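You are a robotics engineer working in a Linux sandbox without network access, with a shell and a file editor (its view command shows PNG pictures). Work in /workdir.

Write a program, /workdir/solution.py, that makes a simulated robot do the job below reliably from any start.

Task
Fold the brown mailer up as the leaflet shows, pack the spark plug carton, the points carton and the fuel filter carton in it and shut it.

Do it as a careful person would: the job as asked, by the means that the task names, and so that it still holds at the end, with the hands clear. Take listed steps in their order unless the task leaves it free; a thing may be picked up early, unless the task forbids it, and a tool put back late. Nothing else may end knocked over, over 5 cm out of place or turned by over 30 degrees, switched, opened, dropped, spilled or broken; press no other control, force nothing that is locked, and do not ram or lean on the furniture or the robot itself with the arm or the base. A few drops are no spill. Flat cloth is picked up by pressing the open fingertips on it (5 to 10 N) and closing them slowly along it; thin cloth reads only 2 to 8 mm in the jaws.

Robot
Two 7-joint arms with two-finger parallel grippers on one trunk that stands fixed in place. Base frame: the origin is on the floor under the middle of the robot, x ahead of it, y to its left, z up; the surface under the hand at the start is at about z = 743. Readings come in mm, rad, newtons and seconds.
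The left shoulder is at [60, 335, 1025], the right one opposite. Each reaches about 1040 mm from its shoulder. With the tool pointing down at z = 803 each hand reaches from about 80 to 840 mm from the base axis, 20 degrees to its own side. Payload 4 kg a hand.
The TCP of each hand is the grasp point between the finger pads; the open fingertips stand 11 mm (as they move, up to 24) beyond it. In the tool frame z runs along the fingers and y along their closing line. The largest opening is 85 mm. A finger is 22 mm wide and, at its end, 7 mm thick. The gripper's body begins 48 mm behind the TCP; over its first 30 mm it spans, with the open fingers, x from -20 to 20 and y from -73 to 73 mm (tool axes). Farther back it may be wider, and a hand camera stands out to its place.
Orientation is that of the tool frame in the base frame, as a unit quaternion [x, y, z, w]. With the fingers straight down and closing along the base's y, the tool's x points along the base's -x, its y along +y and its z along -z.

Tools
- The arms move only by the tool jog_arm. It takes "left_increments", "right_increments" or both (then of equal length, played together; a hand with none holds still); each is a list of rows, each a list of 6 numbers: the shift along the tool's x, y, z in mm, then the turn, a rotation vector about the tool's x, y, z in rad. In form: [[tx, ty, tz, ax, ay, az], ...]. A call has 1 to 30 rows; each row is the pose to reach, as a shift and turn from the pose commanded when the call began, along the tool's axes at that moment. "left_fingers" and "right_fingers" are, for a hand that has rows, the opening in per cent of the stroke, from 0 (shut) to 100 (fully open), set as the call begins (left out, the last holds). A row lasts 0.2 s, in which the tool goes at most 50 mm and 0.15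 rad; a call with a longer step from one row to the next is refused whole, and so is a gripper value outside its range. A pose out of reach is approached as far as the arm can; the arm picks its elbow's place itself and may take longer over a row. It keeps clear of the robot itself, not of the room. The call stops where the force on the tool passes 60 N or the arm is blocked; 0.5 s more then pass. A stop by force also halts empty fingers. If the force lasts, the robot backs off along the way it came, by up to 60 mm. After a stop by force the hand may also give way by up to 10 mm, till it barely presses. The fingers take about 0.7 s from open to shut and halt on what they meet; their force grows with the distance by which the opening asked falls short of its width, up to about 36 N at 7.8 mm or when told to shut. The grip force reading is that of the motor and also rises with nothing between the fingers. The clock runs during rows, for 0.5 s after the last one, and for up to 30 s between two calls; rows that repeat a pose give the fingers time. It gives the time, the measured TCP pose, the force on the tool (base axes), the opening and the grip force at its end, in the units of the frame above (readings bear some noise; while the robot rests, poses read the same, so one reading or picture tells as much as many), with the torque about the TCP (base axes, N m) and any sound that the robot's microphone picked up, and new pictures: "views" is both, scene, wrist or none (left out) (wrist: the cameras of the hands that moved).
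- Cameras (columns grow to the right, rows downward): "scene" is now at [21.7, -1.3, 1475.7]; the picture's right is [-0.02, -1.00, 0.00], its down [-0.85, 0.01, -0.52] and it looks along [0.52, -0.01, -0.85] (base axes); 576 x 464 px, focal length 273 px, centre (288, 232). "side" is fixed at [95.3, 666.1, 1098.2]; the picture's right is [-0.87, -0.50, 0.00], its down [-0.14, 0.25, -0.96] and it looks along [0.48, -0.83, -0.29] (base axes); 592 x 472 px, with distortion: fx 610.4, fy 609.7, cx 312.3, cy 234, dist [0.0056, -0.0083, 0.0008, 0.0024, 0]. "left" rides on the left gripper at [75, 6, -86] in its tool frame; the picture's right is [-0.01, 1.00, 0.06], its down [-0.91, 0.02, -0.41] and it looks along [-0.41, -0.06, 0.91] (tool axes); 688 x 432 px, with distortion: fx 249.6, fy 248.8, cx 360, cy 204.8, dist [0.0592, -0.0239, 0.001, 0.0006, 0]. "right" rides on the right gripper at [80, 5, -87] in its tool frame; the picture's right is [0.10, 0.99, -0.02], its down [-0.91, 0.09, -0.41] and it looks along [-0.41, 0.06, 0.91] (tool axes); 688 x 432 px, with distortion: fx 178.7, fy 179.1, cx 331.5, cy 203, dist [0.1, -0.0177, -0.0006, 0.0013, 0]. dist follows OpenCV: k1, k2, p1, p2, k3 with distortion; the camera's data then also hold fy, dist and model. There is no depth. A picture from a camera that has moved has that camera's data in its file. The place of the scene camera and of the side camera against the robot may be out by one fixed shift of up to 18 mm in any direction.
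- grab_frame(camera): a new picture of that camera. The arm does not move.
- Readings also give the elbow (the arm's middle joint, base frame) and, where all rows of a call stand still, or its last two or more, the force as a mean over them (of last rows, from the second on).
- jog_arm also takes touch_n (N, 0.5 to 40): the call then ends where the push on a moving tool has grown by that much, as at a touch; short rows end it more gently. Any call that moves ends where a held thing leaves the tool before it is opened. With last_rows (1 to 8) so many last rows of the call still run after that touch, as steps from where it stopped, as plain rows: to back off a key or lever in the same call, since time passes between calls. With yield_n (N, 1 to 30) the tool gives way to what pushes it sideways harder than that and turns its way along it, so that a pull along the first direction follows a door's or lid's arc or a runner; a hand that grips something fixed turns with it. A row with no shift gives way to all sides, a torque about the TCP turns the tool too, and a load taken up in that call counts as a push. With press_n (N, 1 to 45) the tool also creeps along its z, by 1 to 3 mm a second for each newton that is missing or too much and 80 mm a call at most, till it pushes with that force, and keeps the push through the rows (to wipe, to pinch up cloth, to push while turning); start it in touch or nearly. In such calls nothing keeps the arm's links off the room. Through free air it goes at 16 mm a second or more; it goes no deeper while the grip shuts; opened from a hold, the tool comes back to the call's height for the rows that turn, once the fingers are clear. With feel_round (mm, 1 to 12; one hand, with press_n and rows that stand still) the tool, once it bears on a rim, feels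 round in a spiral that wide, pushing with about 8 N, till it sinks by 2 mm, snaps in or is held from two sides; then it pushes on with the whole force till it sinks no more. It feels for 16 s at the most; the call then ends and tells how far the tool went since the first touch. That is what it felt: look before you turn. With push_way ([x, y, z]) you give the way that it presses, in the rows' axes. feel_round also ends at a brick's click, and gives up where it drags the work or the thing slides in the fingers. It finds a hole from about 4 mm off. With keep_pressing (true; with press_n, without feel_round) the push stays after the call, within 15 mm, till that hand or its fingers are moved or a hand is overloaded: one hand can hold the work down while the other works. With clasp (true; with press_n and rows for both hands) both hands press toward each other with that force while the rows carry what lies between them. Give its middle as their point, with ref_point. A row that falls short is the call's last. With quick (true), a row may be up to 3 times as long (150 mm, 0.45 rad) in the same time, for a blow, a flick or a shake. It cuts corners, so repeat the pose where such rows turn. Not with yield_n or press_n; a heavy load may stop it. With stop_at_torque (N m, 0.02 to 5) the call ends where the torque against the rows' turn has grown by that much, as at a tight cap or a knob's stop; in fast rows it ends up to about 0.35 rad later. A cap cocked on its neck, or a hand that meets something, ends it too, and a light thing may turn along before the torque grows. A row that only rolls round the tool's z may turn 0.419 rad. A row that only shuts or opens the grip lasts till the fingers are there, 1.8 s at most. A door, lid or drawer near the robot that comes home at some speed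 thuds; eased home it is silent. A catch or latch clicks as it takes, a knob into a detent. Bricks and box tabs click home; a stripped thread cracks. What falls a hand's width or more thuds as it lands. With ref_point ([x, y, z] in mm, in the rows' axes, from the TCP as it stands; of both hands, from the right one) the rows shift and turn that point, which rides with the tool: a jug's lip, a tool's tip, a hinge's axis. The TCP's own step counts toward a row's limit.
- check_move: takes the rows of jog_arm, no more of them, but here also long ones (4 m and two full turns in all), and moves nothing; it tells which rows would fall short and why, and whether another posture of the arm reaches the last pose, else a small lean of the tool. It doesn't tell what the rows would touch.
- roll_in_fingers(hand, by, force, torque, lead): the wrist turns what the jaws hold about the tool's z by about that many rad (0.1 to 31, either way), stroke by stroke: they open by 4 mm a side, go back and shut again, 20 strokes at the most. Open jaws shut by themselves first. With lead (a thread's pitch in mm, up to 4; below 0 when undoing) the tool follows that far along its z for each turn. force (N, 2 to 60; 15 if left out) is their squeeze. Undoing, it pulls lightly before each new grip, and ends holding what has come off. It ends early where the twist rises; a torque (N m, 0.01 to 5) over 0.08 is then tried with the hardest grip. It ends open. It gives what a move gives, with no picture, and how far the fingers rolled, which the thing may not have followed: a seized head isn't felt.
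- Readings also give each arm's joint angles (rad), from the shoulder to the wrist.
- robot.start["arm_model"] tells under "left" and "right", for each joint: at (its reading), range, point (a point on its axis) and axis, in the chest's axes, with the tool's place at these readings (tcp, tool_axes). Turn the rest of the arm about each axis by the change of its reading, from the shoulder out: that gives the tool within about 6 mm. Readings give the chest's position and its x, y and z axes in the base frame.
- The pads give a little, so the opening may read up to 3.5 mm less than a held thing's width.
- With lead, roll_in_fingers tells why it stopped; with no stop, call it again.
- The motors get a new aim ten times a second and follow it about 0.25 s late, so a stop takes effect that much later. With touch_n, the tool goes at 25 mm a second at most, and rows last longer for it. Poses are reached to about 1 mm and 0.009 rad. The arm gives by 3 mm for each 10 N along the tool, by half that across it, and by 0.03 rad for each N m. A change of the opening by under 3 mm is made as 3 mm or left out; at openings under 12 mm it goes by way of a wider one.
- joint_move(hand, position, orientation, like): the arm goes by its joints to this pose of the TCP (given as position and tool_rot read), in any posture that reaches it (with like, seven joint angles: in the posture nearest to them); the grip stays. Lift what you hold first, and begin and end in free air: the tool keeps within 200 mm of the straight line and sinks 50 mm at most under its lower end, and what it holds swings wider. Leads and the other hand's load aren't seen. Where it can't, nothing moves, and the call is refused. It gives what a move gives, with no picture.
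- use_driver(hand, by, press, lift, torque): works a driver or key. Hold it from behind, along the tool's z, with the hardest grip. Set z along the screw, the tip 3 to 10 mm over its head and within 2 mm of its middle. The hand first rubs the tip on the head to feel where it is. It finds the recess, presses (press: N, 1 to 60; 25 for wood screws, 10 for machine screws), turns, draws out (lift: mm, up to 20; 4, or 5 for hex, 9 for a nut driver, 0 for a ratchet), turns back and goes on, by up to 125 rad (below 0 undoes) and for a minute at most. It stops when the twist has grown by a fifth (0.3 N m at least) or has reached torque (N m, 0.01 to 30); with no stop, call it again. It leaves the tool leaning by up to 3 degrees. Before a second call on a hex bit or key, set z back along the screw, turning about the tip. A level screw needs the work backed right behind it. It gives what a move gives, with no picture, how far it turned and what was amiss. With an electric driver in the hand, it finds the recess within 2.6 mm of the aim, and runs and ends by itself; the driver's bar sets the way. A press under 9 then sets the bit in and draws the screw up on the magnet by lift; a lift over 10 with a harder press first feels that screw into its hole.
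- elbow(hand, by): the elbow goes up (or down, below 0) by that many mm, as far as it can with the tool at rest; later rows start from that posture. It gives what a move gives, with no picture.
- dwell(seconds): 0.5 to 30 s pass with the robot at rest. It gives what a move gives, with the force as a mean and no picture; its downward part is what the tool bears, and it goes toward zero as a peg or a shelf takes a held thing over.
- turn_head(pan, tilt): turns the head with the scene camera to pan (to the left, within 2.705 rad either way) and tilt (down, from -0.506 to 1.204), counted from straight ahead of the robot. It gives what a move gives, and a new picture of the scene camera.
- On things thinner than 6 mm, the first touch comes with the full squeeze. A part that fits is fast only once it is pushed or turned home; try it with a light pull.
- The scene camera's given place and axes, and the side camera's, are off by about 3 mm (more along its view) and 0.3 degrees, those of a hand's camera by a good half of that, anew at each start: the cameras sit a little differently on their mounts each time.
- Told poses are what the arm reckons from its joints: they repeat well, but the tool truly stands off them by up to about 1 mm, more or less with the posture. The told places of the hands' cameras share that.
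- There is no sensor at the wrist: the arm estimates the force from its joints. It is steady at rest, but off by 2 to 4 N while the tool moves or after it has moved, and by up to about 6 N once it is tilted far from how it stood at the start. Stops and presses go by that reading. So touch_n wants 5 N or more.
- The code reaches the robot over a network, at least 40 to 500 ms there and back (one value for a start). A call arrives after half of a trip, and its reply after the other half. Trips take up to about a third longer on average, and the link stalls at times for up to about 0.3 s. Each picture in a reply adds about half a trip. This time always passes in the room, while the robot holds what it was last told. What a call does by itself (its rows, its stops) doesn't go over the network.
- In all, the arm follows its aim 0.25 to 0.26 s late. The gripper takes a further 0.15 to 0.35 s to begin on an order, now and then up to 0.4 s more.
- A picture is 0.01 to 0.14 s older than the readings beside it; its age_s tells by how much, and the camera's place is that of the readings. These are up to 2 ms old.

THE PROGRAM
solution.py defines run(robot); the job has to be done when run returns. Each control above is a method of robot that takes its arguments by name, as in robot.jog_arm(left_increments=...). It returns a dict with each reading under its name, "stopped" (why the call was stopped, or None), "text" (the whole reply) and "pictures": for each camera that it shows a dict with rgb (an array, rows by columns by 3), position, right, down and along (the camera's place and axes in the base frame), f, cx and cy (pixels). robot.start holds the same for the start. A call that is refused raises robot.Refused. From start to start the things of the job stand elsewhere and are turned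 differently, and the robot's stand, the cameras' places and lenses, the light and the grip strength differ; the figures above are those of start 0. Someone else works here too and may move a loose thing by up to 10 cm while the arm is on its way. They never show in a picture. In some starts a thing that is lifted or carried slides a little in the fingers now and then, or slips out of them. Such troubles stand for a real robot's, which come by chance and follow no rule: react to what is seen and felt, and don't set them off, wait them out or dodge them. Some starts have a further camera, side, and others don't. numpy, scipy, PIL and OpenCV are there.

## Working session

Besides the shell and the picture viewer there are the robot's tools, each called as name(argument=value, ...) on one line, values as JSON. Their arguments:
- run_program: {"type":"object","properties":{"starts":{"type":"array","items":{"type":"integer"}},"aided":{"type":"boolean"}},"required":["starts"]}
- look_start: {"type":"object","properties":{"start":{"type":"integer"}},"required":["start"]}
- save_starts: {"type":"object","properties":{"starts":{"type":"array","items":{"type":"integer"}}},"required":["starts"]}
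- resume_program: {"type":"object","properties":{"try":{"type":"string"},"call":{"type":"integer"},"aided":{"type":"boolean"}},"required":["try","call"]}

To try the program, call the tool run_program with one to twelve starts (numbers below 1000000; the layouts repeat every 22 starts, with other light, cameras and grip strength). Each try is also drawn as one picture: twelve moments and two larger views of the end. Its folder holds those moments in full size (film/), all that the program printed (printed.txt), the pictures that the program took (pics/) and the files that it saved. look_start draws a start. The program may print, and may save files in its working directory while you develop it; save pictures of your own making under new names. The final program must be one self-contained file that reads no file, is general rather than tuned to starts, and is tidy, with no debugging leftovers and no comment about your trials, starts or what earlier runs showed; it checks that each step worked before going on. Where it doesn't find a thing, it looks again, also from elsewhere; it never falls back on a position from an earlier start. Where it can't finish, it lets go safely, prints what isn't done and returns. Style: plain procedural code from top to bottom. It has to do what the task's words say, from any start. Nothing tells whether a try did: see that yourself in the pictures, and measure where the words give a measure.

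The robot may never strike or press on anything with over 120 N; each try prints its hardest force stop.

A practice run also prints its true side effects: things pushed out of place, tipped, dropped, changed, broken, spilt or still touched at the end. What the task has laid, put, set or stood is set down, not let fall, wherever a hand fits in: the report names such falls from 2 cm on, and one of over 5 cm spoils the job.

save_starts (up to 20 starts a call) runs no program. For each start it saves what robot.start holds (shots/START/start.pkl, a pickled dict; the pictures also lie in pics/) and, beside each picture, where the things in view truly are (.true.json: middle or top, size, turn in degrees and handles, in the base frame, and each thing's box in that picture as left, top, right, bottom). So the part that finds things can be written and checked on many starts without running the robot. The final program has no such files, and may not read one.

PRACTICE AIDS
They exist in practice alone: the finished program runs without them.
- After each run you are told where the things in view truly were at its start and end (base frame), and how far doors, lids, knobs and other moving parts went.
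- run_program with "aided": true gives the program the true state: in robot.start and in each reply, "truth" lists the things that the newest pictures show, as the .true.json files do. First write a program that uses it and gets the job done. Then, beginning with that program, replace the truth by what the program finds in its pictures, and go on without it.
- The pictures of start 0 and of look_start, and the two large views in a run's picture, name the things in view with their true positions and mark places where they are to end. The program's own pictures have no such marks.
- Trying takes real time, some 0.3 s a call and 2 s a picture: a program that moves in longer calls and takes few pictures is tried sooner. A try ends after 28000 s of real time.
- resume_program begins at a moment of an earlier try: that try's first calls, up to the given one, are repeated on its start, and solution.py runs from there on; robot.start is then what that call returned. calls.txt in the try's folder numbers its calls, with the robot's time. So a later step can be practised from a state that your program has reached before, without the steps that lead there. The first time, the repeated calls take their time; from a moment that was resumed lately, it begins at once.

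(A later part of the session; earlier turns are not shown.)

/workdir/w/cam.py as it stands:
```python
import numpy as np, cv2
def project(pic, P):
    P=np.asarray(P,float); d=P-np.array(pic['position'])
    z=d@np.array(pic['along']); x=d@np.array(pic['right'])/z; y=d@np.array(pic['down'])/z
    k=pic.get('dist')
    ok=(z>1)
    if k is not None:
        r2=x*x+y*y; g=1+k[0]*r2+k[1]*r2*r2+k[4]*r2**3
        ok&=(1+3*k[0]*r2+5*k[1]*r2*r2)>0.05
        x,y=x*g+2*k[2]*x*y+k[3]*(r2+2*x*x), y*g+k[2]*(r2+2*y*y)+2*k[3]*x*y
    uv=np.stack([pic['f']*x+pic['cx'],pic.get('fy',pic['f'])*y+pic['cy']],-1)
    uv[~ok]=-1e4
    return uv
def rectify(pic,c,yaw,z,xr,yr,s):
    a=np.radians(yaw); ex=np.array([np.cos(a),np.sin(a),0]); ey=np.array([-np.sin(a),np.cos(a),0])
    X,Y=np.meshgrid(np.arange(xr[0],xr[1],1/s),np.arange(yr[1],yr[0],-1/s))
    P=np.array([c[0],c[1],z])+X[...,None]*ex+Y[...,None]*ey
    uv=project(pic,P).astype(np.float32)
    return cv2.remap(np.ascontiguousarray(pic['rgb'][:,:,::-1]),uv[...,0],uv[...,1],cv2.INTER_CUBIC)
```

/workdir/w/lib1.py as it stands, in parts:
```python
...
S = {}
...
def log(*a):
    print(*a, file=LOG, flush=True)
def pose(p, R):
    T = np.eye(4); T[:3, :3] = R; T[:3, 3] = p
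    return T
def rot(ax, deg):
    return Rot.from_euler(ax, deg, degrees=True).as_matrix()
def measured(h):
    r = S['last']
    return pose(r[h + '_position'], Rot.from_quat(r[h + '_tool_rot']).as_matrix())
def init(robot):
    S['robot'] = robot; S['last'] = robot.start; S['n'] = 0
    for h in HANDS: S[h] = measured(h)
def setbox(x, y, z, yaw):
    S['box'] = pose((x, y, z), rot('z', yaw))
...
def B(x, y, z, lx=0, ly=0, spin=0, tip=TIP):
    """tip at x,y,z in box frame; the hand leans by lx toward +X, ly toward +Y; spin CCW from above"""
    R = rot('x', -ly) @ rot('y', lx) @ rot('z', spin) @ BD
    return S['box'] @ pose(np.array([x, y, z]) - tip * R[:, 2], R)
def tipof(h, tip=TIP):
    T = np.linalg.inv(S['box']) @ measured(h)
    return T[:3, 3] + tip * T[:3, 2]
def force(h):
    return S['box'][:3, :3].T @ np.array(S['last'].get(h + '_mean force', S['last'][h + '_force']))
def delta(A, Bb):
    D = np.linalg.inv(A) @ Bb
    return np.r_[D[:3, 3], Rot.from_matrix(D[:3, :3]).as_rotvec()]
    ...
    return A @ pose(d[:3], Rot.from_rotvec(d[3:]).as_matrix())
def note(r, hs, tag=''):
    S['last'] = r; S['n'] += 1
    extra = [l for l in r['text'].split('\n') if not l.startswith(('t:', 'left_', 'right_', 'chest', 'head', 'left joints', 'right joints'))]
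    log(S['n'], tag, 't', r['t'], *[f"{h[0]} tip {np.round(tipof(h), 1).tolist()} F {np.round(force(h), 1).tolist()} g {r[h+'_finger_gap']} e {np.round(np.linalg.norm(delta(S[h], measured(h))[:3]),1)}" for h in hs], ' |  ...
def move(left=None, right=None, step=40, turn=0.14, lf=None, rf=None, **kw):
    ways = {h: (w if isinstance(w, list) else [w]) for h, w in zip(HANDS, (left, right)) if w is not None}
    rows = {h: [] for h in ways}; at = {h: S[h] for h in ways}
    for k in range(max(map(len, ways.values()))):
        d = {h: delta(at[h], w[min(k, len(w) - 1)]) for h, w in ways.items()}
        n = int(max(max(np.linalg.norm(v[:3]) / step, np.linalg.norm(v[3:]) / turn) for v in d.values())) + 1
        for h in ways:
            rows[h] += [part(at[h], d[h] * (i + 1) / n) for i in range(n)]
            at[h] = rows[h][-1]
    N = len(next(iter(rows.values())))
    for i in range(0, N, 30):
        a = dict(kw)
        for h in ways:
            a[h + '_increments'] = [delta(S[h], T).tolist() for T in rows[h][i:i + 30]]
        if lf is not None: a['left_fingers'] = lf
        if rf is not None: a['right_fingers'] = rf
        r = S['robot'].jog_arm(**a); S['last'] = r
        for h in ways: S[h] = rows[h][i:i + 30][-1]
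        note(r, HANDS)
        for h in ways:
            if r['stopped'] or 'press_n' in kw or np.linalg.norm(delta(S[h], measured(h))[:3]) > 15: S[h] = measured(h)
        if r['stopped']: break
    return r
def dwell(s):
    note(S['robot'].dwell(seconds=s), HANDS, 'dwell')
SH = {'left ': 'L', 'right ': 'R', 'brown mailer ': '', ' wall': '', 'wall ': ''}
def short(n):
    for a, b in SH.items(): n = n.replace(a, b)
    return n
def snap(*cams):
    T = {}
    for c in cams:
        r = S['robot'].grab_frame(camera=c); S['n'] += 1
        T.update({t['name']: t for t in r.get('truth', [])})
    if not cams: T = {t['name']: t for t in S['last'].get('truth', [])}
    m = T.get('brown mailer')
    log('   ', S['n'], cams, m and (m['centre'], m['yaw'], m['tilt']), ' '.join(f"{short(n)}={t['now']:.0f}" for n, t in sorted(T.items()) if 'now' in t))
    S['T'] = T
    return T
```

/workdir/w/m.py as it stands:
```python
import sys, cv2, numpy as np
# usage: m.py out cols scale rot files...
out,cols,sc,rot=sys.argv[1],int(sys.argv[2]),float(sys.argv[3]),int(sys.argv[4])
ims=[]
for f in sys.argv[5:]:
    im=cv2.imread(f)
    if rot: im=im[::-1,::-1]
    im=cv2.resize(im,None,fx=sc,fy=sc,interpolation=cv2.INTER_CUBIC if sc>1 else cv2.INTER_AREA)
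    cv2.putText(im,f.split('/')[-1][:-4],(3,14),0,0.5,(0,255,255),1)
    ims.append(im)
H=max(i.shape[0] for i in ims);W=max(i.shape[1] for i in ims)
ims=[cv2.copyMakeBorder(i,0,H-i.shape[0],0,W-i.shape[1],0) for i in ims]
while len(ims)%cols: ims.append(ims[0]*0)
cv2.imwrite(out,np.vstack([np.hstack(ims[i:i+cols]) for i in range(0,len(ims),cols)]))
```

View /workdir/w/a.png

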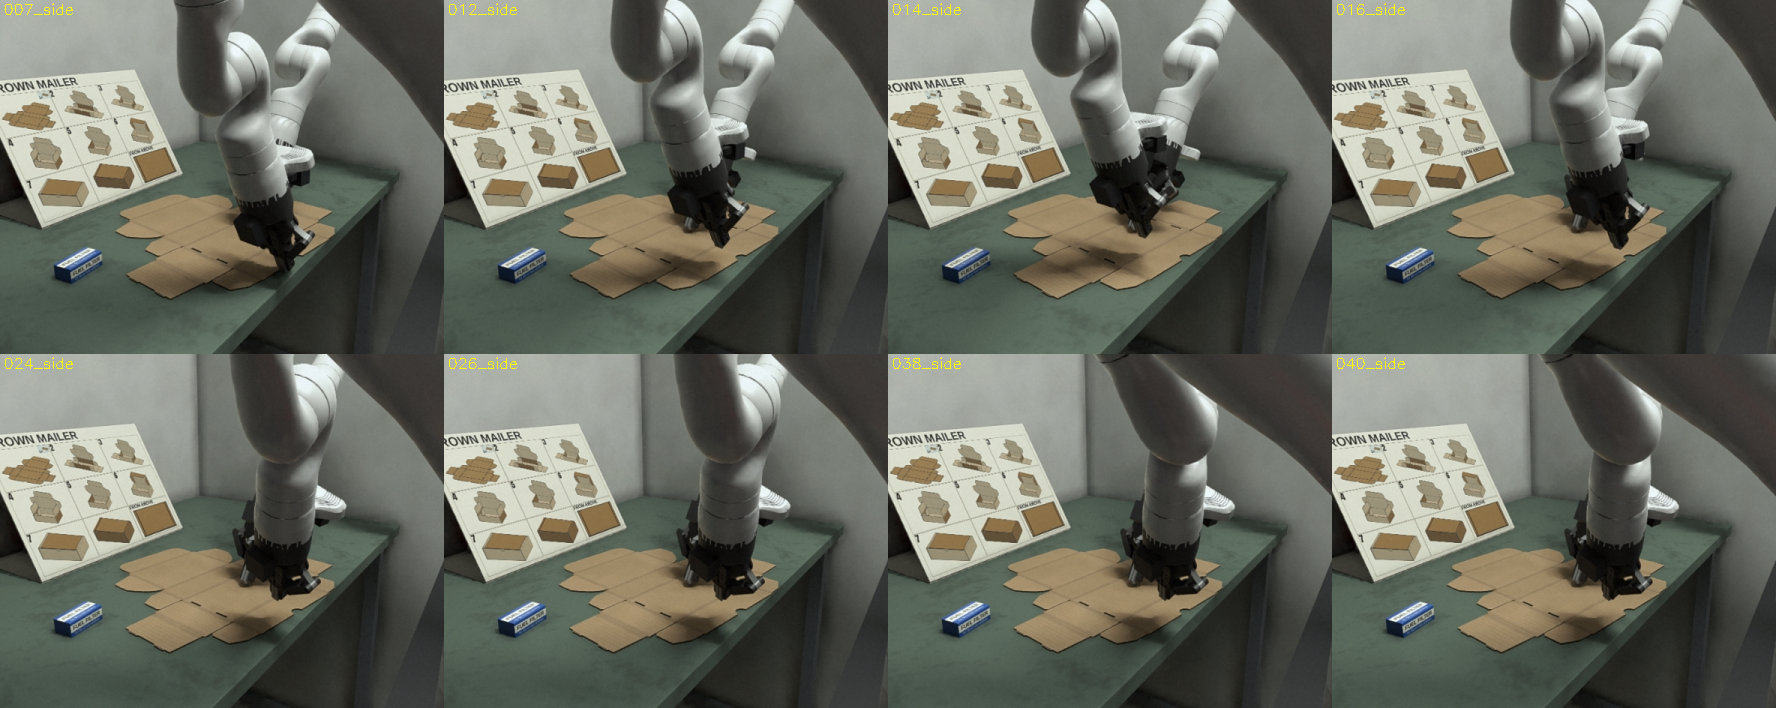

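```bash
cd /workdir && python3 - <<'E'
s=open('w/lib1.py').read()
a=s.index("def note("); b=s.index("def move(")
s=s[:a]+'''def fmt(v): return ','.join(f'{x:.1f}' for x in v)
def note(r, hs, tag=''):
    S['last'] = r; S['n'] += 1
    extra = [l for l in r['text'].split('\\n') if not l.startswith(('t:', 'left_', 'right_', 'chest', 'head', 'left joints', 'right joints'))]
    extra = ' | '.join(extra).replace('the force on the tool changed by as much as was asked; the commanded pose now lies on the row\\'s line, as far along as the tool got', 'TOUCH').replace('out of reach, approached as far as the arm can', 'SHORT')
    log(S['n'], tag, *[f"{h[0]}({fmt(tipof(h))}) F({fmt(force(h))}) g{r[h+'_finger_gap']:.0f} e{np.linalg.norm(delta(S[h], measured(h))[:3]):.1f}" for h in hs], extra[:220], state(r.get('truth', [])))
def state(T):
    T = {t['name']: t for t in T}
    m = T.get('brown mailer')
    return (f"[{m['centre'][0]:.0f},{m['centre'][1]:.0f},{m['centre'][2]:.0f} y{m['yaw']:.0f} t{m['tilt']:.0f}] " if m else '') + ' '.join(f"{short(n)}={t['now']:.0f}" for n, t in sorted(T.items()) if abs(t.get('now', 0)) > 0.6)
'''+s[b:]
a=s.index("    m = T.get('brown mailer')\n    log('   '"); b=s.index("    S['T'] = T")
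s=s[:a]+"    log('   ', S['n'], *cams, state(T.values()))\n"+s[b:]
s=s.replace("' wall': '', 'wall ': ''}","' wall': '', 'wall ': '', 'front ear': 'fe', 'back ear': 'be', 'lid wing': 'wing', ' flap': ''}")
s+='''def rebox():
    T = {t['name']: t for t in S['last']['truth']}; T.update(S.get('T', {})); m = T['brown mailer']
    setbox(m['centre'][0], m['centre'][1], S['box'][2, 3], m['yaw'])
'''
open('w/lib1.py','w').write(s)
E
cat w/lib1.py > solution.py; cat >> solution.py <<'E'
def run(robot):
    init(robot); setbox(513,-11,742.3,-116)
    cam=robot.start['pictures']['side']; c=cam['position']+300*cam['along']
    yaw=np.degrees(np.arctan2(cam['along'][1],cam['along'][0]))
    P=[]
    for sp,f in ((90,0),(180,0),(180,50),(180,100)):
        R=rot('z',yaw+sp)@np.diag([-1.,1,-1])
        r=move(left=pose(c+[0,0,-60],R),lf=f); r=robot.grab_frame(camera='side'); S['n']+=1; P.append((measured('left'),r['pictures']['side']))
    pickle.dump(P,open('P.pkl','wb'))
    move(B(-300,0,200,0,0,120),B(0,0,20,0,0,90,11),lf=0,rf=100)
    move(right=B(0,0,-5,0,0,90,11),touch_n=6,step=3)
    move(right=[S['right']]*5,press_n=15)
    rel=np.linalg.inv(S['box'])@S['right']
    setbox(560,0,742.3,-90)
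    move(right=S['box']@rel,press_n=15,step=6,turn=0.05)
    move(right=B(20,15,40,0,0,90)); snap('scene'); rebox()
    move(B(-45,-125,60,-20,0,90),B(10,0,60,25,0,90),lf=0,rf=0)
    move(B(-45,-125,15,-20,0,90),B(10,0,15,25,0,90))
    move(left=B(-45,-125,-5,-20,0,90),touch_n=6,step=3)
    z=tipof('left')[2]
    move(left=B(-45,-125,z+0.3,-20,0,90))
    move(right=B(10,0,-5,25,0,90),touch_n=6,step=3)
    move(right=[S['right']]*6,press_n=20,keep_pressing=True,push_way=(S['right'][:3,:3].T@[0,0,-1]).tolist())
    for y in (-122,-120,-118):
        move(left=B(-45,y,z+0.3,-20,0,90),step=2)
    def arc(a,r=54.5): return B(-45,-56.5-7-r*np.cos(np.radians(a)),z+0.3+r*np.sin(np.radians(a)),-20,0,90)
    for a in (3,8,20,40):
        move(left=arc(a),step=4)
    snap('side')
    move(left=[B(-45,-90,45,-20,0,90),B(-45,-65,45,-20,0,90)],step=6)
    move(left=B(-45,-125,45,-20,0,90),step=15); snap('side')
    dwell(5); dwell(20)
E
```

```text
(no output)
```

run_program(starts=[1], aided=true)

```text
start 1: the program ran to its end; ended at 82 s after 33 calls; force stops 0; side effects: spares box is still touched; picture: runs/005_start1/film.png
truly, at the start (base frame, mm): brown mailer middle [513.0, -11.0, 744.0], turned -116.0 degrees; spark plug carton middle [590.0, 294.0, 754.0], turned -105.0 degrees; brown mailer inside top [517.0, -13.0, 745.0], turned -116.0 degrees; points carton middle [427.0, -378.0, 754.0], turned -80.0 degrees; fuel filter carton middle [542.0, -361.0, 754.0], turned -149.0 degrees; brown mailer right inner wall middle [430.0, -184.0, 744.0], turned to 0.0 degrees (shut 90.0, open 0.0); brown mailer right wall top middle [443.0, -155.0, 744.0], turned to 0.0 degrees (shut 90.0, open 0.0); brown mailer right back ear middle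 [537.0, -155.0, 744.0], turned to 0.0 degrees (shut 90.0, open 0.0); brown mailer right lid wing middle [619.0, -183.0, 744.0], turned to 0.0 degrees (shut 90.0, open 0.0); brown mailer left front ear middle [489.0, 134.0, 744.0], turned to -0.0 degrees (shut 90.0, open 0.0); brown mailer right outer wall middle [458.0, -126.0, 744.0], turned to -0.0 degrees (shut 90.0, open 0.0); brown mailer front wall middle [436.0, 26.0, 744.0], turned to 0.0 degrees (shut 90.0, open 0.0); brown mailer left outer wall middle [569.0, 104.0, 744.0], turned to -0.0 degrees (shut 90.0, open 0.0); brown mailer left wall top middle [583.0, 133.0, 744.0], turned to 0.0 degrees (shut 90.0, open 0.0); brown mailer left inner wall middle [596.0, 162.0, 744.0], turned to 0.0 degrees (shut 90.0, open 0.0); brown mailer right front ear middle [385.0, -82.0, 744.0], turned to -0.0 degrees (shut 90.0, open 0.0)
truly, at the end (base frame, mm): brown mailer middle [542.0, -9.0, 744.0], turned -109.0 degrees; spark plug carton middle [590.0, 294.0, 754.0], turned -105.0 degrees; brown mailer inside top [545.0, -11.0, 745.0], turned -109.0 degrees; points carton middle [427.0, -378.0, 754.0], turned -80.0 degrees; fuel filter carton middle [542.0, -361.0, 754.0], turned -149.0 degrees; brown mailer back wall middle [622.0, -38.0, 744.0], turned to -0.0 degrees (shut 90.0, open 0.0); brown mailer front wall middle [461.0, 19.0, 744.0], turned to 0.8 degrees (shut 90.0, open 0.0); brown mailer left front ear middle [502.0, 132.0, 744.0], turned to 0.0 degrees (shut 90.0, open 0.0); brown mailer right outer wall middle [499.0, -130.0, 744.0], turned to 0.0 degrees (shut 90.0, open 0.0); brown mailer right back ear middle [581.0, -150.0, 744.0], turned to 0.0 degrees (shut 90.0, open 0.0); brown mailer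 right front ear middle [422.0, -94.0, 744.0], turned to 0.0 degrees (shut 90.0, open 0.0); brown mailer right wall top middle [488.0, -160.0, 744.0], turned to -0.0 degrees (shut 90.0, open 0.0); brown mailer left outer wall middle [584.0, 111.0, 744.0], turned to 0.0 degrees (shut 90.0, open 0.0); brown mailer left back ear middle [661.0, 76.0, 744.0], turned to 0.0 degrees (shut 90.0, open 0.0); brown mailer lid middle [701.0, -66.0, 744.0], turned to 0.0 degrees (shut 90.0, open 0.0); brown mailer right inner wall middle [478.0, -190.0, 744.0], turned to -0.0 degrees (shut 90.0, open 0.0)
truly, parts that move: brown mailer right inner wall turns from 90 (shut) to 0 (open) degrees: 0 at the start, 0 to 0 on the way, -0 at the end; brown mailer right wall top turns from 90 (shut) to 0 (open) degrees: 0 at the start, 0 to 0 on the way, -0 at the end; brown mailer right back ear turns from 90 (shut) to 0 (open) degrees: 0 at the start, 0 to 0 on the way, 0 at the end; brown mailer right lid wing turns from 90 (shut) to 0 (open) degrees: 0 at the start, 0 to 0 on the way, 0 at the end; brown mailer left front ear turns from 90 (shut) to 0 (open) degrees: -0 at the start, -0 to -0 on the way, 0 at the end; brown mailer right outer wall turns from 90 (shut) to 0 (open) degrees: -0 at the start, -0 to -0 on the way, 0 at the end; brown mailer front wall turns from 90 (shut) to 0 (open) degrees: 0 at the start, 0 to 1.3 on the way, 0.8 at the end; brown mailer left outer wall turns from 90 (shut) to 0 (open) degrees: -0 at the start, -0 to -0 on the way, 0 at the end
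```

```bash
cd /workdir; d=$(ls -d runs/* | tail -1); cat $d/log.txt; cat > w/grip.py <<'E'
import sys; sys.path.insert(0,'w')
from cam import *
import pickle
P=pickle.load(open(sys.argv[1]+'/P.pkl','rb'))
ims=[]; s=3
for i,(T,pic) in enumerate(P):
    W=105 if i==0 else 80
    U,Z=np.meshgrid(np.arange(-W,W,1/s),np.arange(-160,35,1/s))
    Q=T[:3,3]+U[...,None]*T[:3,0 if i==0 else 1]+Z[...,None]*T[:3,2]
    uv=project(pic,Q).astype(np.float32)
    im=cv2.remap(np.ascontiguousarray(pic['rgb'][:,:,::-1]),uv[...,0],uv[...,1],cv2.INTER_CUBIC)
    im=(255*(im/255.)**0.55).astype(np.uint8)
    for x in range(-100,101,20):
        cv2.line(im,((x+W)*s,0),((x+W)*s,999),(255,255,0),1); cv2.putText(im,str(x),((x+W)*s,12),0,0.4,(0,0,255))
    for z in range(-160,35,20):
        cv2.line(im,(0,(z+160)*s),(999,(z+160)*s),(255,255,0),1); cv2.putText(im,str(z),(0,(z+160)*s),0,0.4,(0,0,255))
    ims.append(im)
cv2.imwrite('w/a.png',np.hstack(ims))
E
python3 w/grip.py $d
```

```text
1  l(-315.8,-363.3,275.5) F(1.0,-1.6,0.3) g0 e1.0 r(327.1,125.9,223.7) F(-0.2,0.4,-0.4) g85 e0.1  [513,-11,744 y-116 t0] 
3  l(-316.2,-362.5,275.7) F(0.4,-0.8,1.2) g0 e0.4 r(327.2,125.9,223.7) F(-0.3,-0.1,-0.5) g85 e0.0  [513,-11,744 y-116 t0] 
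5  l(-316.3,-362.4,275.6) F(0.4,-0.7,1.1) g43 e0.4 r(327.2,125.9,223.7) F(-0.2,-0.1,-0.5) g85 e0.0  [513,-11,744 y-116 t0] 
7  l(-316.3,-362.4,275.6) F(0.5,-0.7,1.2) g85 e0.4 r(327.2,125.9,223.7) F(-0.2,-0.1,-0.5) g85 e0.0  [513,-11,744 y-116 t0] 
9  l(-300.5,-0.6,201.5) F(1.2,-0.1,0.2) g0 e1.7 r(1.2,0.9,7.4) F(-0.7,-1.0,0.8) g85 e1.6  [513,-11,744 y-116 t0] 
10  l(-300.2,-0.5,201.3) F(0.9,0.1,-0.4) g0 e1.4 r(0.8,0.7,-9.0) F(1.0,-0.9,1.6) g85 e9.1 stopped in row 8 (right hand): TOUCH [513,-11,744 y-116 t0] 
11  l(-300.0,-0.7,201.4) F(1.0,0.1,-0.5) g0 e1.5 r(0.7,0.9,-9.4) F(4.8,-3.2,12.8) g86 e0.4  [513,-11,744 y-116 t0] 
12  l(-259.0,83.8,201.5) F(0.7,-0.2,-0.3) g0 e1.7 r(-2.5,-1.9,-9.9) F(0.6,-6.7,15.6) g86 e4.1  [540,-9,744 y-109 t0] 
13  l(-258.9,84.2,201.2) F(0.3,-0.5,-0.6) g0 e1.3 r(22.5,15.6,30.7) F(0.0,0.7,0.6) g85 e9.6  [541,-10,744 y-109 t0] 
    14 scene [541,-10,744 y-109 t0] 
15  l(-45.3,-125.4,60.2) F(-0.2,-1.1,-0.4) g0 e0.6 r(11.5,1.2,50.7) F(0.5,0.4,0.7) g0 e9.5  [541,-10,744 y-109 t0] 
16  l(-45.0,-126.0,14.8) F(0.3,-1.6,-0.3) g0 e1.0 r(12.1,2.7,8.7) F(1.3,-1.6,6.8) g0 e7.1  [541,-10,744 y-109 t0] 
17  l(-45.8,-125.1,3.8) F(-0.2,-1.0,0.9) g0 e8.9 r(12.2,2.6,9.0) F(-0.5,-0.4,1.2) g0 e6.9 stopped in row 6 (left hand): TOUCH [541,-10,744 y-109 t0] 
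18  l(-44.5,-124.9,3.8) F(-0.1,-1.5,0.1) g0 e0.6 r(12.2,2.6,8.9) F(-0.4,-0.7,0.6) g0 e6.9  [541,-10,744 y-109 t0] 
19  l(-44.7,-124.9,3.7) F(0.0,-1.6,-0.4) g0 e0.6 r(12.6,2.5,8.9) F(1.1,-0.1,1.7) g0 e14.4 stopped in row 3 (right hand): TOUCH [541,-10,744 y-109 t0] 
20  l(-44.6,-125.1,3.9) F(-0.1,-1.6,-0.3) g0 e0.5 r(12.1,2.6,8.5) F(5.3,-4.1,17.2) g0 e0.6  [541,-10,744 y-109 t0] 
21  l(-44.2,-122.0,3.7) F(0.0,-1.9,0.1) g0 e0.9 r(12.1,2.7,8.5) F(5.7,-4.7,20.1) g0 e0.0  [541,-10,744 y-109 t0] 
22  l(-44.7,-120.5,4.0) F(0.1,-2.7,0.2) g0 e0.4 r(12.1,2.7,8.5) F(5.6,-4.6,20.0) g0 e0.0  [541,-10,744 y-109 t0] 
23  l(-44.8,-120.1,3.9) F(-1.0,-5.5,-0.3) g0 e1.9 r(12.1,2.7,8.5) F(5.6,-4.7,19.8) g0 e0.0  [541,-10,744 y-109 t0] 
24  l(-44.9,-120.1,5.4) F(-0.4,-4.5,-1.5) g0 e2.4 r(12.0,2.8,8.5) F(5.7,-4.6,20.1) g0 e0.1  [541,-10,744 y-109 t0] front=1
25  l(-44.6,-116.7,11.8) F(0.5,-1.0,-1.2) g0 e1.0 r(11.9,3.2,8.5) F(5.0,-4.4,19.2) g0 e0.6  [541,-10,744 y-109 t0] front=1
26  l(-44.0,-114.6,22.2) F(-0.5,-1.3,0.0) g0 e1.2 r(11.9,3.2,8.5) F(5.2,-4.2,19.0) g0 e0.6  [541,-10,744 y-109 t0] front=1
27  l(-44.2,-104.9,38.5) F(-0.5,-1.0,-0.9) g0 e1.2 r(11.9,3.2,8.5) F(5.0,-4.2,19.1) g0 e0.6  [541,-10,744 y-109 t0] front=1
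    28 side [541,-10,744 y-109 t0] front=1
29  l(-44.8,-65.2,44.4) F(0.3,-2.5,0.2) g0 e0.6 r(11.9,3.2,8.5) F(4.9,-4.2,18.9) g0 e0.6  [541,-10,744 y-109 t0] front=1
30  l(-44.5,-125.2,45.1) F(-0.8,-1.6,-0.2) g0 e0.5 r(11.9,3.1,8.4) F(4.9,-4.2,18.8) g0 e0.5  [541,-10,744 y-109 t0] front=1
    31 side [541,-10,744 y-109 t0] front=1
32 dwell l(-44.5,-124.9,44.7) F(-0.9,-1.6,-0.2) g0 e0.7 r(11.8,3.1,8.4) F(4.9,-4.2,19.0) g0 e0.5  [541,-9,744 y-109 t0] front=1
33 dwell l(-44.5,-124.9,44.7) F(-0.9,-1.5,-0.2) g0 e0.7 r(11.7,3.3,8.4) F(4.8,-4.1,18.9) g0 e0.7  [542,-9,744 y-109 t0] front=1
```

View /workdir/w/a.png

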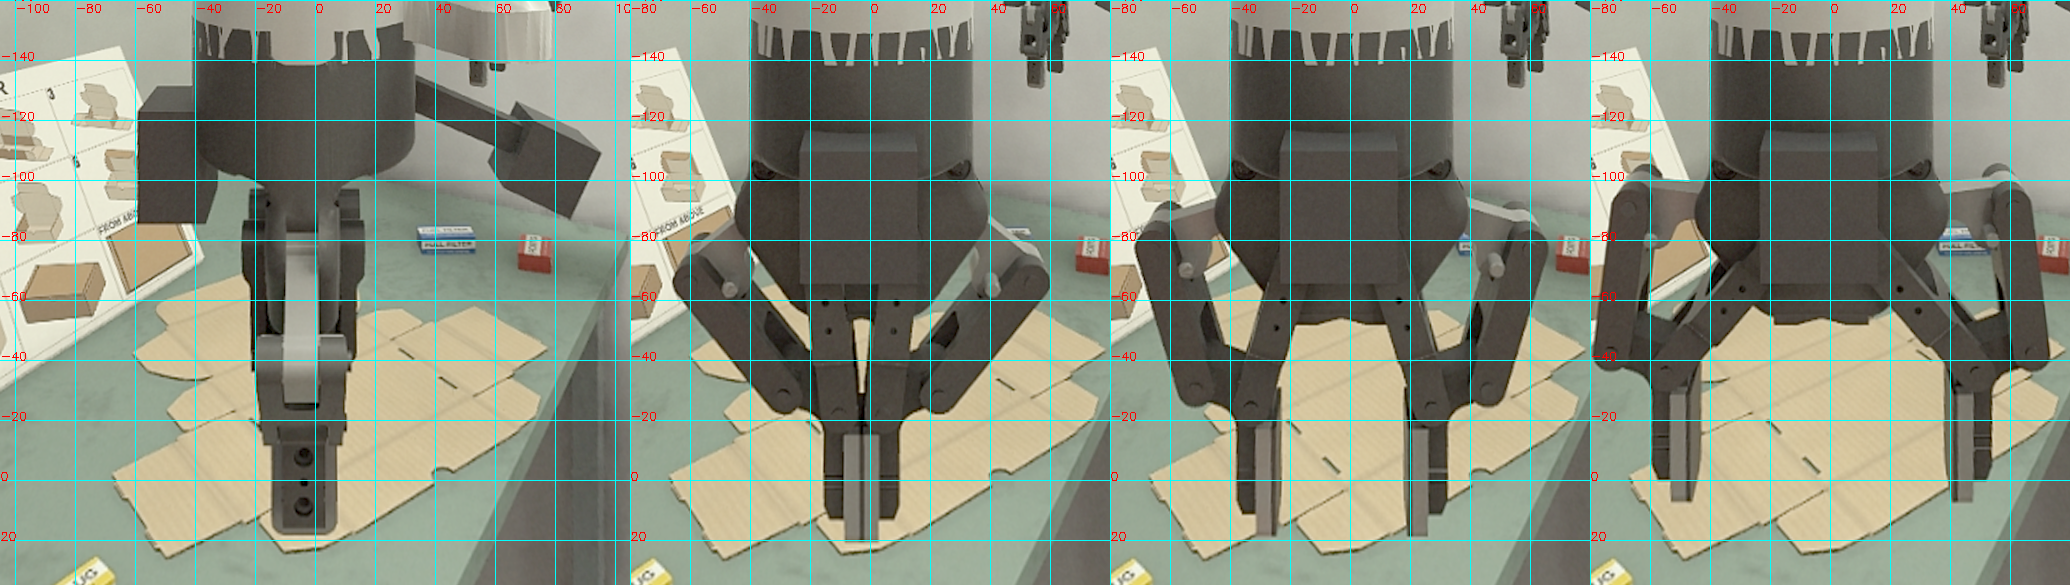

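```bash
cd /workdir
cat >> w/lib1.py <<'E'
def sync(*hs):
    for h in hs: S[h] = measured(h)
def tiplen(gap):
    return float(np.interp(gap, [0, 20, 43, 65, 85], [24, 24, 22.3, 17.8, 11]))
def F(x, y, z, lx, ly, spin, gap, side, back=0.0):
    """the pad's lower edge of the finger on tool side*y is at x,y,z"""
    return B(x, y, z, lx, ly, spin, tiplen(gap)) @ pose((0, -side * (gap / 2 + back), 0), np.eye(3))
def cs(a): return np.cos(np.radians(a)), np.sin(np.radians(a))
def hold(h, n=20):
    return move(**{h: [S[h]] * 5}, press_n=n, keep_pressing=True, push_way=(S[h][:3, :3].T @ [0, 0, -1]).tolist())
E
cat w/lib1.py > solution.py; cat >> solution.py <<'E'
def run(robot):
    init(robot); setbox(541.5,-9.5,742.3,-109)
    L=lambda y,z,ly=-6: F(-50,y,z,-15,ly,90,85,1)
    move(left=L(-122,15),lf=100); sync('left')
    z0=tipof('left')[2]
    move(left=L(-122,-5),touch_n=6,step=3)
    z=15+tipof('left')[2]-z0
    log('z',z)
    for y in (-115,-110):
        move(left=L(y,z),step=2)
    def arc(a,r=53): c,s=cs(a); return L(-56.5-r*c,z+r*s,-6-a/2)
    for a in (3,8,15,25,40):
        move(left=arc(a),step=4)
    snap('side')
    move(left=L(-130,40,-26),step=10); snap('side')
    dwell(5); dwell(20)
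E
```

```text
(no output)
```

resume_program(try="005_start1", call=31, aided=true)

```text
start 1: the program ran to its end; ended at 101 s after 14 calls; force stops 0; side effects: spares box is still touched; picture: runs/006_start1/film.png
truly, at the start (base frame, mm): brown mailer middle [513.0, -11.0, 744.0], turned -116.0 degrees; spark plug carton middle [590.0, 294.0, 754.0], turned -105.0 degrees; brown mailer inside top [517.0, -13.0, 745.0], turned -116.0 degrees; points carton middle [427.0, -378.0, 754.0], turned -80.0 degrees; fuel filter carton middle [542.0, -361.0, 754.0], turned -149.0 degrees; brown mailer right inner wall middle [430.0, -184.0, 744.0], turned to 0.0 degrees (shut 90.0, open 0.0); brown mailer right wall top middle [443.0, -155.0, 744.0], turned to 0.0 degrees (shut 90.0, open 0.0); brown mailer right back ear middle [537.0, -155.0, 744.0], turned to 0.0 degrees (shut 90.0, open 0.0); brown mailer right lid wing middle [619.0, -183.0, 744.0], turned to 0.0 degrees (shut 90.0, open 0.0); brown mailer left front ear middle [489.0, 134.0, 744.0], turned to -0.0 degrees (shut 90.0, open 0.0); brown mailer right outer wall middle [458.0, -126.0, 744.0], turned to -0.0 degrees (shut 90.0, open 0.0); brown mailer front wall middle [436.0, 26.0, 744.0], turned to 0.0 degrees (shut 90.0, open 0.0); brown mailer left outer wall middle [569.0, 104.0, 744.0], turned to -0.0 degrees (shut 90.0, open 0.0); brown mailer left wall top middle [583.0, 133.0, 744.0], turned to 0.0 degrees (shut 90.0, open 0.0); brown mailer left inner wall middle [596.0, 162.0, 744.0], turned to 0.0 degrees (shut 90.0, open 0.0); brown mailer right front ear middle [385.0, -82.0, 744.0], turned to -0.0 degrees (shut 90.0, open 0.0)
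truly, at the end (base frame, mm): brown mailer middle [543.0, -9.0, 744.0], turned -110.0 degrees; spark plug carton middle [590.0, 294.0, 754.0], turned -105.0 degrees; brown mailer inside top [547.0, -11.0, 745.0], turned -110.0 degrees; points carton middle [427.0, -378.0, 754.0], turned -80.0 degrees; fuel filter carton middle [542.0, -361.0, 754.0], turned -149.0 degrees; brown mailer front wall middle [463.0, 19.0, 744.0], turned to 0.6 degrees (shut 90.0, open 0.0); brown mailer back wall middle [624.0, -38.0, 744.0], turned to -0.0 degrees (shut 90.0, open 0.0); brown mailer left front ear middle [504.0, 132.0, 744.0], turned to 0.0 degrees (shut 90.0, open 0.0); brown mailer right outer wall middle [500.0, -130.0, 744.0], turned to 0.0 degrees (shut 90.0, open 0.0); brown mailer right back ear middle [582.0, -151.0, 744.0], turned to 0.0 degrees (shut 90.0, open 0.0); brown mailer right front ear middle [423.0, -94.0, 744.0], turned to 0.0 degrees (shut 90.0, open 0.0); brown mailer right wall top middle [489.0, -160.0, 744.0], turned to -0.0 degrees (shut 90.0, open 0.0); brown mailer left outer wall middle [586.0, 111.0, 744.0], turned to 0.0 degrees (shut 90.0, open 0.0); brown mailer left wall top middle [597.0, 141.0, 744.0], turned to -0.0 degrees (shut 90.0, open 0.0); brown mailer left back ear middle [663.0, 75.0, 744.0], turned to 0.0 degrees (shut 90.0, open 0.0); brown mailer lid middle [702.0, -67.0, 744.0], turned to 0.0 degrees (shut 90.0, open 0.0)
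truly, parts that move: brown mailer right inner wall turns from 90 (shut) to 0 (open) degrees: 0 at the start, 0 to 0 on the way, -0 at the end; brown mailer right wall top turns from 90 (shut) to 0 (open) degrees: 0 at the start, 0 to 0 on the way, -0 at the end; brown mailer right back ear turns from 90 (shut) to 0 (open) degrees: 0 at the start, 0 to 0 on the way, 0 at the end; brown mailer right lid wing turns from 90 (shut) to 0 (open) degrees: 0 at the start, 0 to 0 on the way, 0 at the end; brown mailer left front ear turns from 90 (shut) to 0 (open) degrees: -0 at the start, -0 to -0 on the way, 0 at the end; brown mailer right outer wall turns from 90 (shut) to 0 (open) degrees: -0 at the start, -0 to -0 on the way, 0 at the end; brown mailer front wall turns from 90 (shut) to 0 (open) degrees: 0 at the start, 0 to 5.1 on the way, 0.6 at the end; brown mailer left outer wall turns from 90 (shut) to 0 (open) degrees: -0 at the start, -0 to -0 on the way, 0 at the end
```

```bash
cd /workdir; d=$(ls -d runs/* | tail -1); cat $d/log.txt
```

```text
1  l(-46.4,-78.5,6.9) F(-0.1,-1.7,-0.5) g85 e0.3 r(12.4,2.9,8.7) F(4.8,-4.2,18.8) g0 e0.1  [541,-10,744 y-109 t0] 
2  l(-47.0,-78.7,-5.0) F(-0.8,-1.1,0.9) g85 e8.1 r(12.4,2.9,8.7) F(4.9,-4.2,19.1) g0 e0.1 stopped in row 7 (left hand): TOUCH [541,-9,744 y-109 t0] 
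z 3.187407896391644
3  l(-46.3,-71.3,-4.6) F(-1.1,-0.6,1.7) g85 e0.4 r(12.4,2.9,8.7) F(4.8,-4.2,18.9) g0 e0.1  [541,-9,744 y-109 t0] 
4  l(-46.1,-70.1,-5.2) F(-0.4,-5.9,1.7) g85 e3.6 r(12.4,2.9,8.7) F(4.7,-4.1,18.8) g0 e0.1  [541,-9,744 y-109 t0] 
5  l(-46.7,-68.7,-2.6) F(-1.5,-4.1,-1.7) g85 e3.3 r(12.3,3.9,8.3) F(5.3,-3.9,21.1) g0 e1.0  [542,-10,744 y-110 t0] front=1
6  l(-47.0,-67.7,4.0) F(0.1,-5.3,-1.3) g85 e3.2 r(12.2,4.1,8.2) F(5.0,-3.6,21.0) g0 e1.2  [543,-10,744 y-110 t0] front=5
7  l(-46.4,-62.9,15.1) F(0.8,-2.5,-0.1) g85 e0.7 r(12.1,4.0,8.3) F(4.9,-3.5,20.2) g0 e1.2  [543,-10,744 y-110 t0] 
8  l(-46.5,-60.3,27.0) F(-0.3,-1.4,-0.8) g85 e0.2 r(12.1,4.0,8.2) F(5.0,-3.7,21.1) g0 e1.2  [543,-10,744 y-110 t0] 
9  l(-46.2,-53.2,44.6) F(0.5,-1.0,-1.7) g85 e0.5 r(12.1,4.0,8.3) F(5.0,-3.5,20.7) g0 e1.2  [543,-10,744 y-110 t0] 
    10 side [543,-10,744 y-110 t0] 
11  l(-46.2,-86.0,47.0) F(0.7,-0.5,-0.9) g85 e0.6 r(12.1,4.0,8.3) F(5.1,-3.4,20.9) g0 e1.2  [543,-10,744 y-110 t0] 
    12 side [543,-10,744 y-110 t0] 
13 dwell l(-46.2,-85.8,46.9) F(0.6,-0.4,-0.9) g85 e0.8 r(12.1,4.1,8.3) F(4.9,-3.6,20.9) g0 e1.3  [543,-10,744 y-110 t0] 
14 dwell l(-46.2,-85.8,46.9) F(0.6,-0.4,-0.9) g85 e0.8 r(12.0,4.2,8.3) F(4.8,-3.6,20.8) g0 e1.4  [543,-9,744 y-110 t0] 
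```

```bash
cd /workdir && cat w/lib1.py > solution.py; cat >> solution.py <<'E'
def ang(n): return {short(t['name']):t.get('now') for t in S['last']['truth']}.get(n)
def run(robot):
    init(robot); setbox(541.5,-9.5,742.3,-109)
    L=lambda y,z,ly=-4: F(-60,y,z,0,ly,180+90 if 0 else 90,85,1)
    move(left=F(-60,-122,15,-15,-4,90,85,1),lf=100); sync('left')
    move(right=B(10,0,30,25,0,90)); sync('right')
    move(right=B(-20,-35,25,45,25,90)); sync('right')
    move(left=L(-122,15)); sync('left')
    z0=tipof('left')[2]
    move(left=L(-122,-5),touch_n=6,step=3)
    z=15+tipof('left')[2]-z0
    log('z',z)
    move(right=B(-20,-35,-5,45,25,90),touch_n=6,step=3); hold('right',40)
    snap('side')
    def arc(a,r): c,s=cs(a); return L(-56.5-r*c,z+58*s,-4)
    for r in (53,50,47):
        move(left=[L(-122,z-1),arc(-1,r)]+[arc(a,r) for a in (5,10,15,20,25,30)],step=10)
        if ang('front')>15: break
        move(left=L(-122,15)); 
    snap('side')
    move(left=L(-130,30),step=10); snap('side')
    dwell(5); dwell(20)
E
```

```text
(no output)
```

resume_program(try="005_start1", call=31, aided=true)

```text
start 1: the program ran to its end; ended at 112 s after 19 calls; force stops 0; side effects: spares box is still touched; picture: runs/007_start1/film.png
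truly, at the start (base frame, mm): brown mailer middle [513.0, -11.0, 744.0], turned -116.0 degrees; spark plug carton middle [590.0, 294.0, 754.0], turned -105.0 degrees; brown mailer inside top [517.0, -13.0, 745.0], turned -116.0 degrees; points carton middle [427.0, -378.0, 754.0], turned -80.0 degrees; fuel filter carton middle [542.0, -361.0, 754.0], turned -149.0 degrees; brown mailer right inner wall middle [430.0, -184.0, 744.0], turned to 0.0 degrees (shut 90.0, open 0.0); brown mailer right wall top middle [443.0, -155.0, 744.0], turned to 0.0 degrees (shut 90.0, open 0.0); brown mailer right back ear middle [537.0, -155.0, 744.0], turned to 0.0 degrees (shut 90.0, open 0.0); brown mailer right lid wing middle [619.0, -183.0, 744.0], turned to 0.0 degrees (shut 90.0, open 0.0); brown mailer left front ear middle [489.0, 134.0, 744.0], turned to -0.0 degrees (shut 90.0, open 0.0); brown mailer right outer wall middle [458.0, -126.0, 744.0], turned to -0.0 degrees (shut 90.0, open 0.0); brown mailer front wall middle [436.0, 26.0, 744.0], turned to 0.0 degrees (shut 90.0, open 0.0); brown mailer left outer wall middle [569.0, 104.0, 744.0], turned to -0.0 degrees (shut 90.0, open 0.0); brown mailer left wall top middle [583.0, 133.0, 744.0], turned to 0.0 degrees (shut 90.0, open 0.0); brown mailer left inner wall middle [596.0, 162.0, 744.0], turned to 0.0 degrees (shut 90.0, open 0.0); brown mailer right front ear middle [385.0, -82.0, 744.0], turned to -0.0 degrees (shut 90.0, open 0.0)
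truly, at the end (base frame, mm): brown mailer middle [543.0, -9.0, 744.0], turned -110.0 degrees; spark plug carton middle [590.0, 294.0, 754.0], turned -105.0 degrees; brown mailer inside top [547.0, -10.0, 745.0], turned -110.0 degrees; points carton middle [427.0, -378.0, 754.0], turned -80.0 degrees; fuel filter carton middle [542.0, -361.0, 754.0], turned -149.0 degrees; brown mailer front wall middle [463.0, 20.0, 747.0], turned to 5.9 degrees (shut 90.0, open 0.0); brown mailer left front ear middle [505.0, 132.0, 747.0], turned to 0.0 degrees (shut 90.0, open 0.0); brown mailer back wall middle [624.0, -38.0, 744.0], turned to 0.0 degrees (shut 90.0, open 0.0); brown mailer left outer wall middle [587.0, 111.0, 744.0], turned to 0.1 degrees (shut 90.0, open 0.0); brown mailer right outer wall middle [500.0, -129.0, 744.0], turned to 0.1 degrees (shut 90.0, open 0.0); brown mailer right front ear middle [424.0, -93.0, 747.0], turned to 0.0 degrees (shut 90.0, open 0.0); brown mailer left wall top middle [598.0, 141.0, 744.0], turned to -0.0 degrees (shut 90.0, open 0.0); brown mailer left back ear middle [663.0, 75.0, 744.0], turned to 0.0 degrees (shut 90.0, open 0.0); brown mailer right wall top middle [489.0, -159.0, 744.0], turned to 0.0 degrees (shut 90.0, open 0.0); brown mailer left inner wall middle [609.0, 171.0, 744.0], turned to -0.0 degrees (shut 90.0, open 0.0); brown mailer right inner wall middle [478.0, -189.0, 744.0], turned to -0.0 degrees (shut 90.0, open 0.0)
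truly, parts that move: brown mailer right inner wall turns from 90 (shut) to 0 (open) degrees: 0 at the start, 0 to 0 on the way, -0 at the end; brown mailer right wall top turns from 90 (shut) to 0 (open) degrees: 0 at the start, 0 to 0 on the way, 0 at the end; brown mailer right back ear turns from 90 (shut) to 0 (open) degrees: 0 at the start, 0 to 0 on the way, 0 at the end; brown mailer right lid wing turns from 90 (shut) to 0 (open) degrees: 0 at the start, 0 to 0 on the way, 0 at the end; brown mailer left front ear turns from 90 (shut) to 0 (open) degrees: -0 at the start, -0 to -0 on the way, 0 at the end; brown mailer right outer wall turns from 90 (shut) to 0 (open) degrees: -0 at the start, -0 to 0.1 on the way, 0.1 at the end; brown mailer front wall turns from 90 (shut) to 0 (open) degrees: 0 at the start, 0 to 5.9 on the way, 5.9 at the end; brown mailer left outer wall turns from 90 (shut) to 0 (open) degrees: -0 at the start, -0 to 0.1 on the way, 0.1 at the end
```

```bash
cd /workdir; d=$(ls -d runs/* | tail -1); cat $d/log.txt;  python3 w/m.py w/a.png 3 1 0 $(ls $d/pics/*side.png | tail -3)
```

```text
1  l(-56.2,-78.5,5.7) F(0.6,-1.4,-0.2) g85 e0.5 r(12.4,2.9,8.7) F(4.8,-4.3,19.0) g0 e0.1  [541,-10,744 y-109 t0] 
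2  l(-56.3,-78.2,5.7) F(0.5,-1.4,-0.4) g85 e0.4 r(10.6,-1.0,18.0) F(1.5,0.9,-1.3) g0 e11.9  [541,-9,744 y-109 t0] 
3  l(-56.4,-78.3,5.7) F(0.5,-1.5,-0.1) g85 e0.3 r(-20.7,-34.1,25.8) F(0.9,0.2,0.1) g0 e1.2  [541,-9,744 y-109 t0] 
4  l(-60.1,-78.7,4.9) F(0.8,-1.5,0.1) g85 e0.2 r(-20.0,-34.8,25.2) F(0.5,0.1,0.1) g0 e1.1  [541,-9,744 y-109 t0] 
5  l(-60.8,-78.7,-9.5) F(-0.2,0.3,1.6) g85 e5.5 r(-20.3,-34.8,25.4) F(0.4,0.0,0.2) g0 e0.8 stopped in row 7 (left hand): TOUCH [541,-9,744 y-109 t0] 
z 0.5954499435442671
6  l(-60.7,-78.5,-9.3) F(0.0,0.0,1.0) g85 e0.3 r(-20.6,-34.8,13.3) F(0.5,0.4,2.3) g0 e18.2 stopped in row 8 (right hand): TOUCH [541,-9,744 y-109 t0] 
7  l(-60.5,-79.1,-9.2) F(-0.1,0.1,0.7) g85 e0.6 r(-20.3,-34.9,11.9) F(7.6,-4.2,26.0) g0 e2.0  [541,-9,744 y-109 t0] 
    8 side [541,-9,744 y-109 t0] 
9  l(-59.1,-59.5,20.2) F(-0.2,-0.9,0.4) g85 e1.3 r(-20.3,-34.8,11.8) F(11.7,-5.4,41.0) g0 e0.1  [541,-9,744 y-109 t0] 
10  l(-60.0,-79.6,5.9) F(0.5,-0.8,0.1) g85 e1.3 r(-20.4,-34.8,11.8) F(11.8,-5.6,41.3) g0 e0.2  [541,-9,744 y-109 t0] 
11  l(-59.5,-56.4,20.2) F(1.0,-1.9,0.3) g85 e0.7 r(-20.8,-33.7,11.9) F(10.9,-3.9,40.5) g0 e1.2  [542,-9,744 y-110 t0] 
12  l(-59.8,-79.2,5.3) F(-0.3,-1.0,0.5) g85 e0.6 r(-20.8,-33.6,11.9) F(10.5,-3.9,40.3) g0 e1.3  [542,-9,744 y-110 t0] 
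13  l(-59.8,-54.4,19.4) F(0.2,0.3,0.4) g85 e0.5 r(-21.0,-32.7,12.0) F(9.9,-3.0,40.3) g0 e2.2  [543,-10,744 y-110 t0] front=6
14  l(-60.1,-79.1,5.5) F(0.1,0.4,-0.6) g85 e0.7 r(-21.0,-32.7,12.0) F(10.0,-3.2,40.6) g0 e2.2  [543,-10,744 y-110 t0] front=6
    15 side [543,-10,744 y-110 t0] front=6
16  l(-59.7,-87.3,20.8) F(-0.7,0.2,0.0) g85 e1.0 r(-21.0,-32.7,12.0) F(9.9,-3.2,40.4) g0 e2.2  [543,-9,744 y-110 t0] front=6
    17 side [543,-9,744 y-110 t0] front=6
18 dwell l(-59.8,-87.0,20.6) F(-0.6,0.2,-0.1) g85 e0.7 r(-21.2,-32.6,12.0) F(9.4,-3.2,40.3) g0 e2.3  [543,-9,744 y-110 t0] front=6
19 dwell l(-59.8,-87.0,20.6) F(-0.6,0.1,-0.1) g85 e0.7 r(-21.5,-32.5,12.0) F(8.6,-3.2,40.0) g0 e2.5  [543,-9,744 y-110 t0] front=6
```

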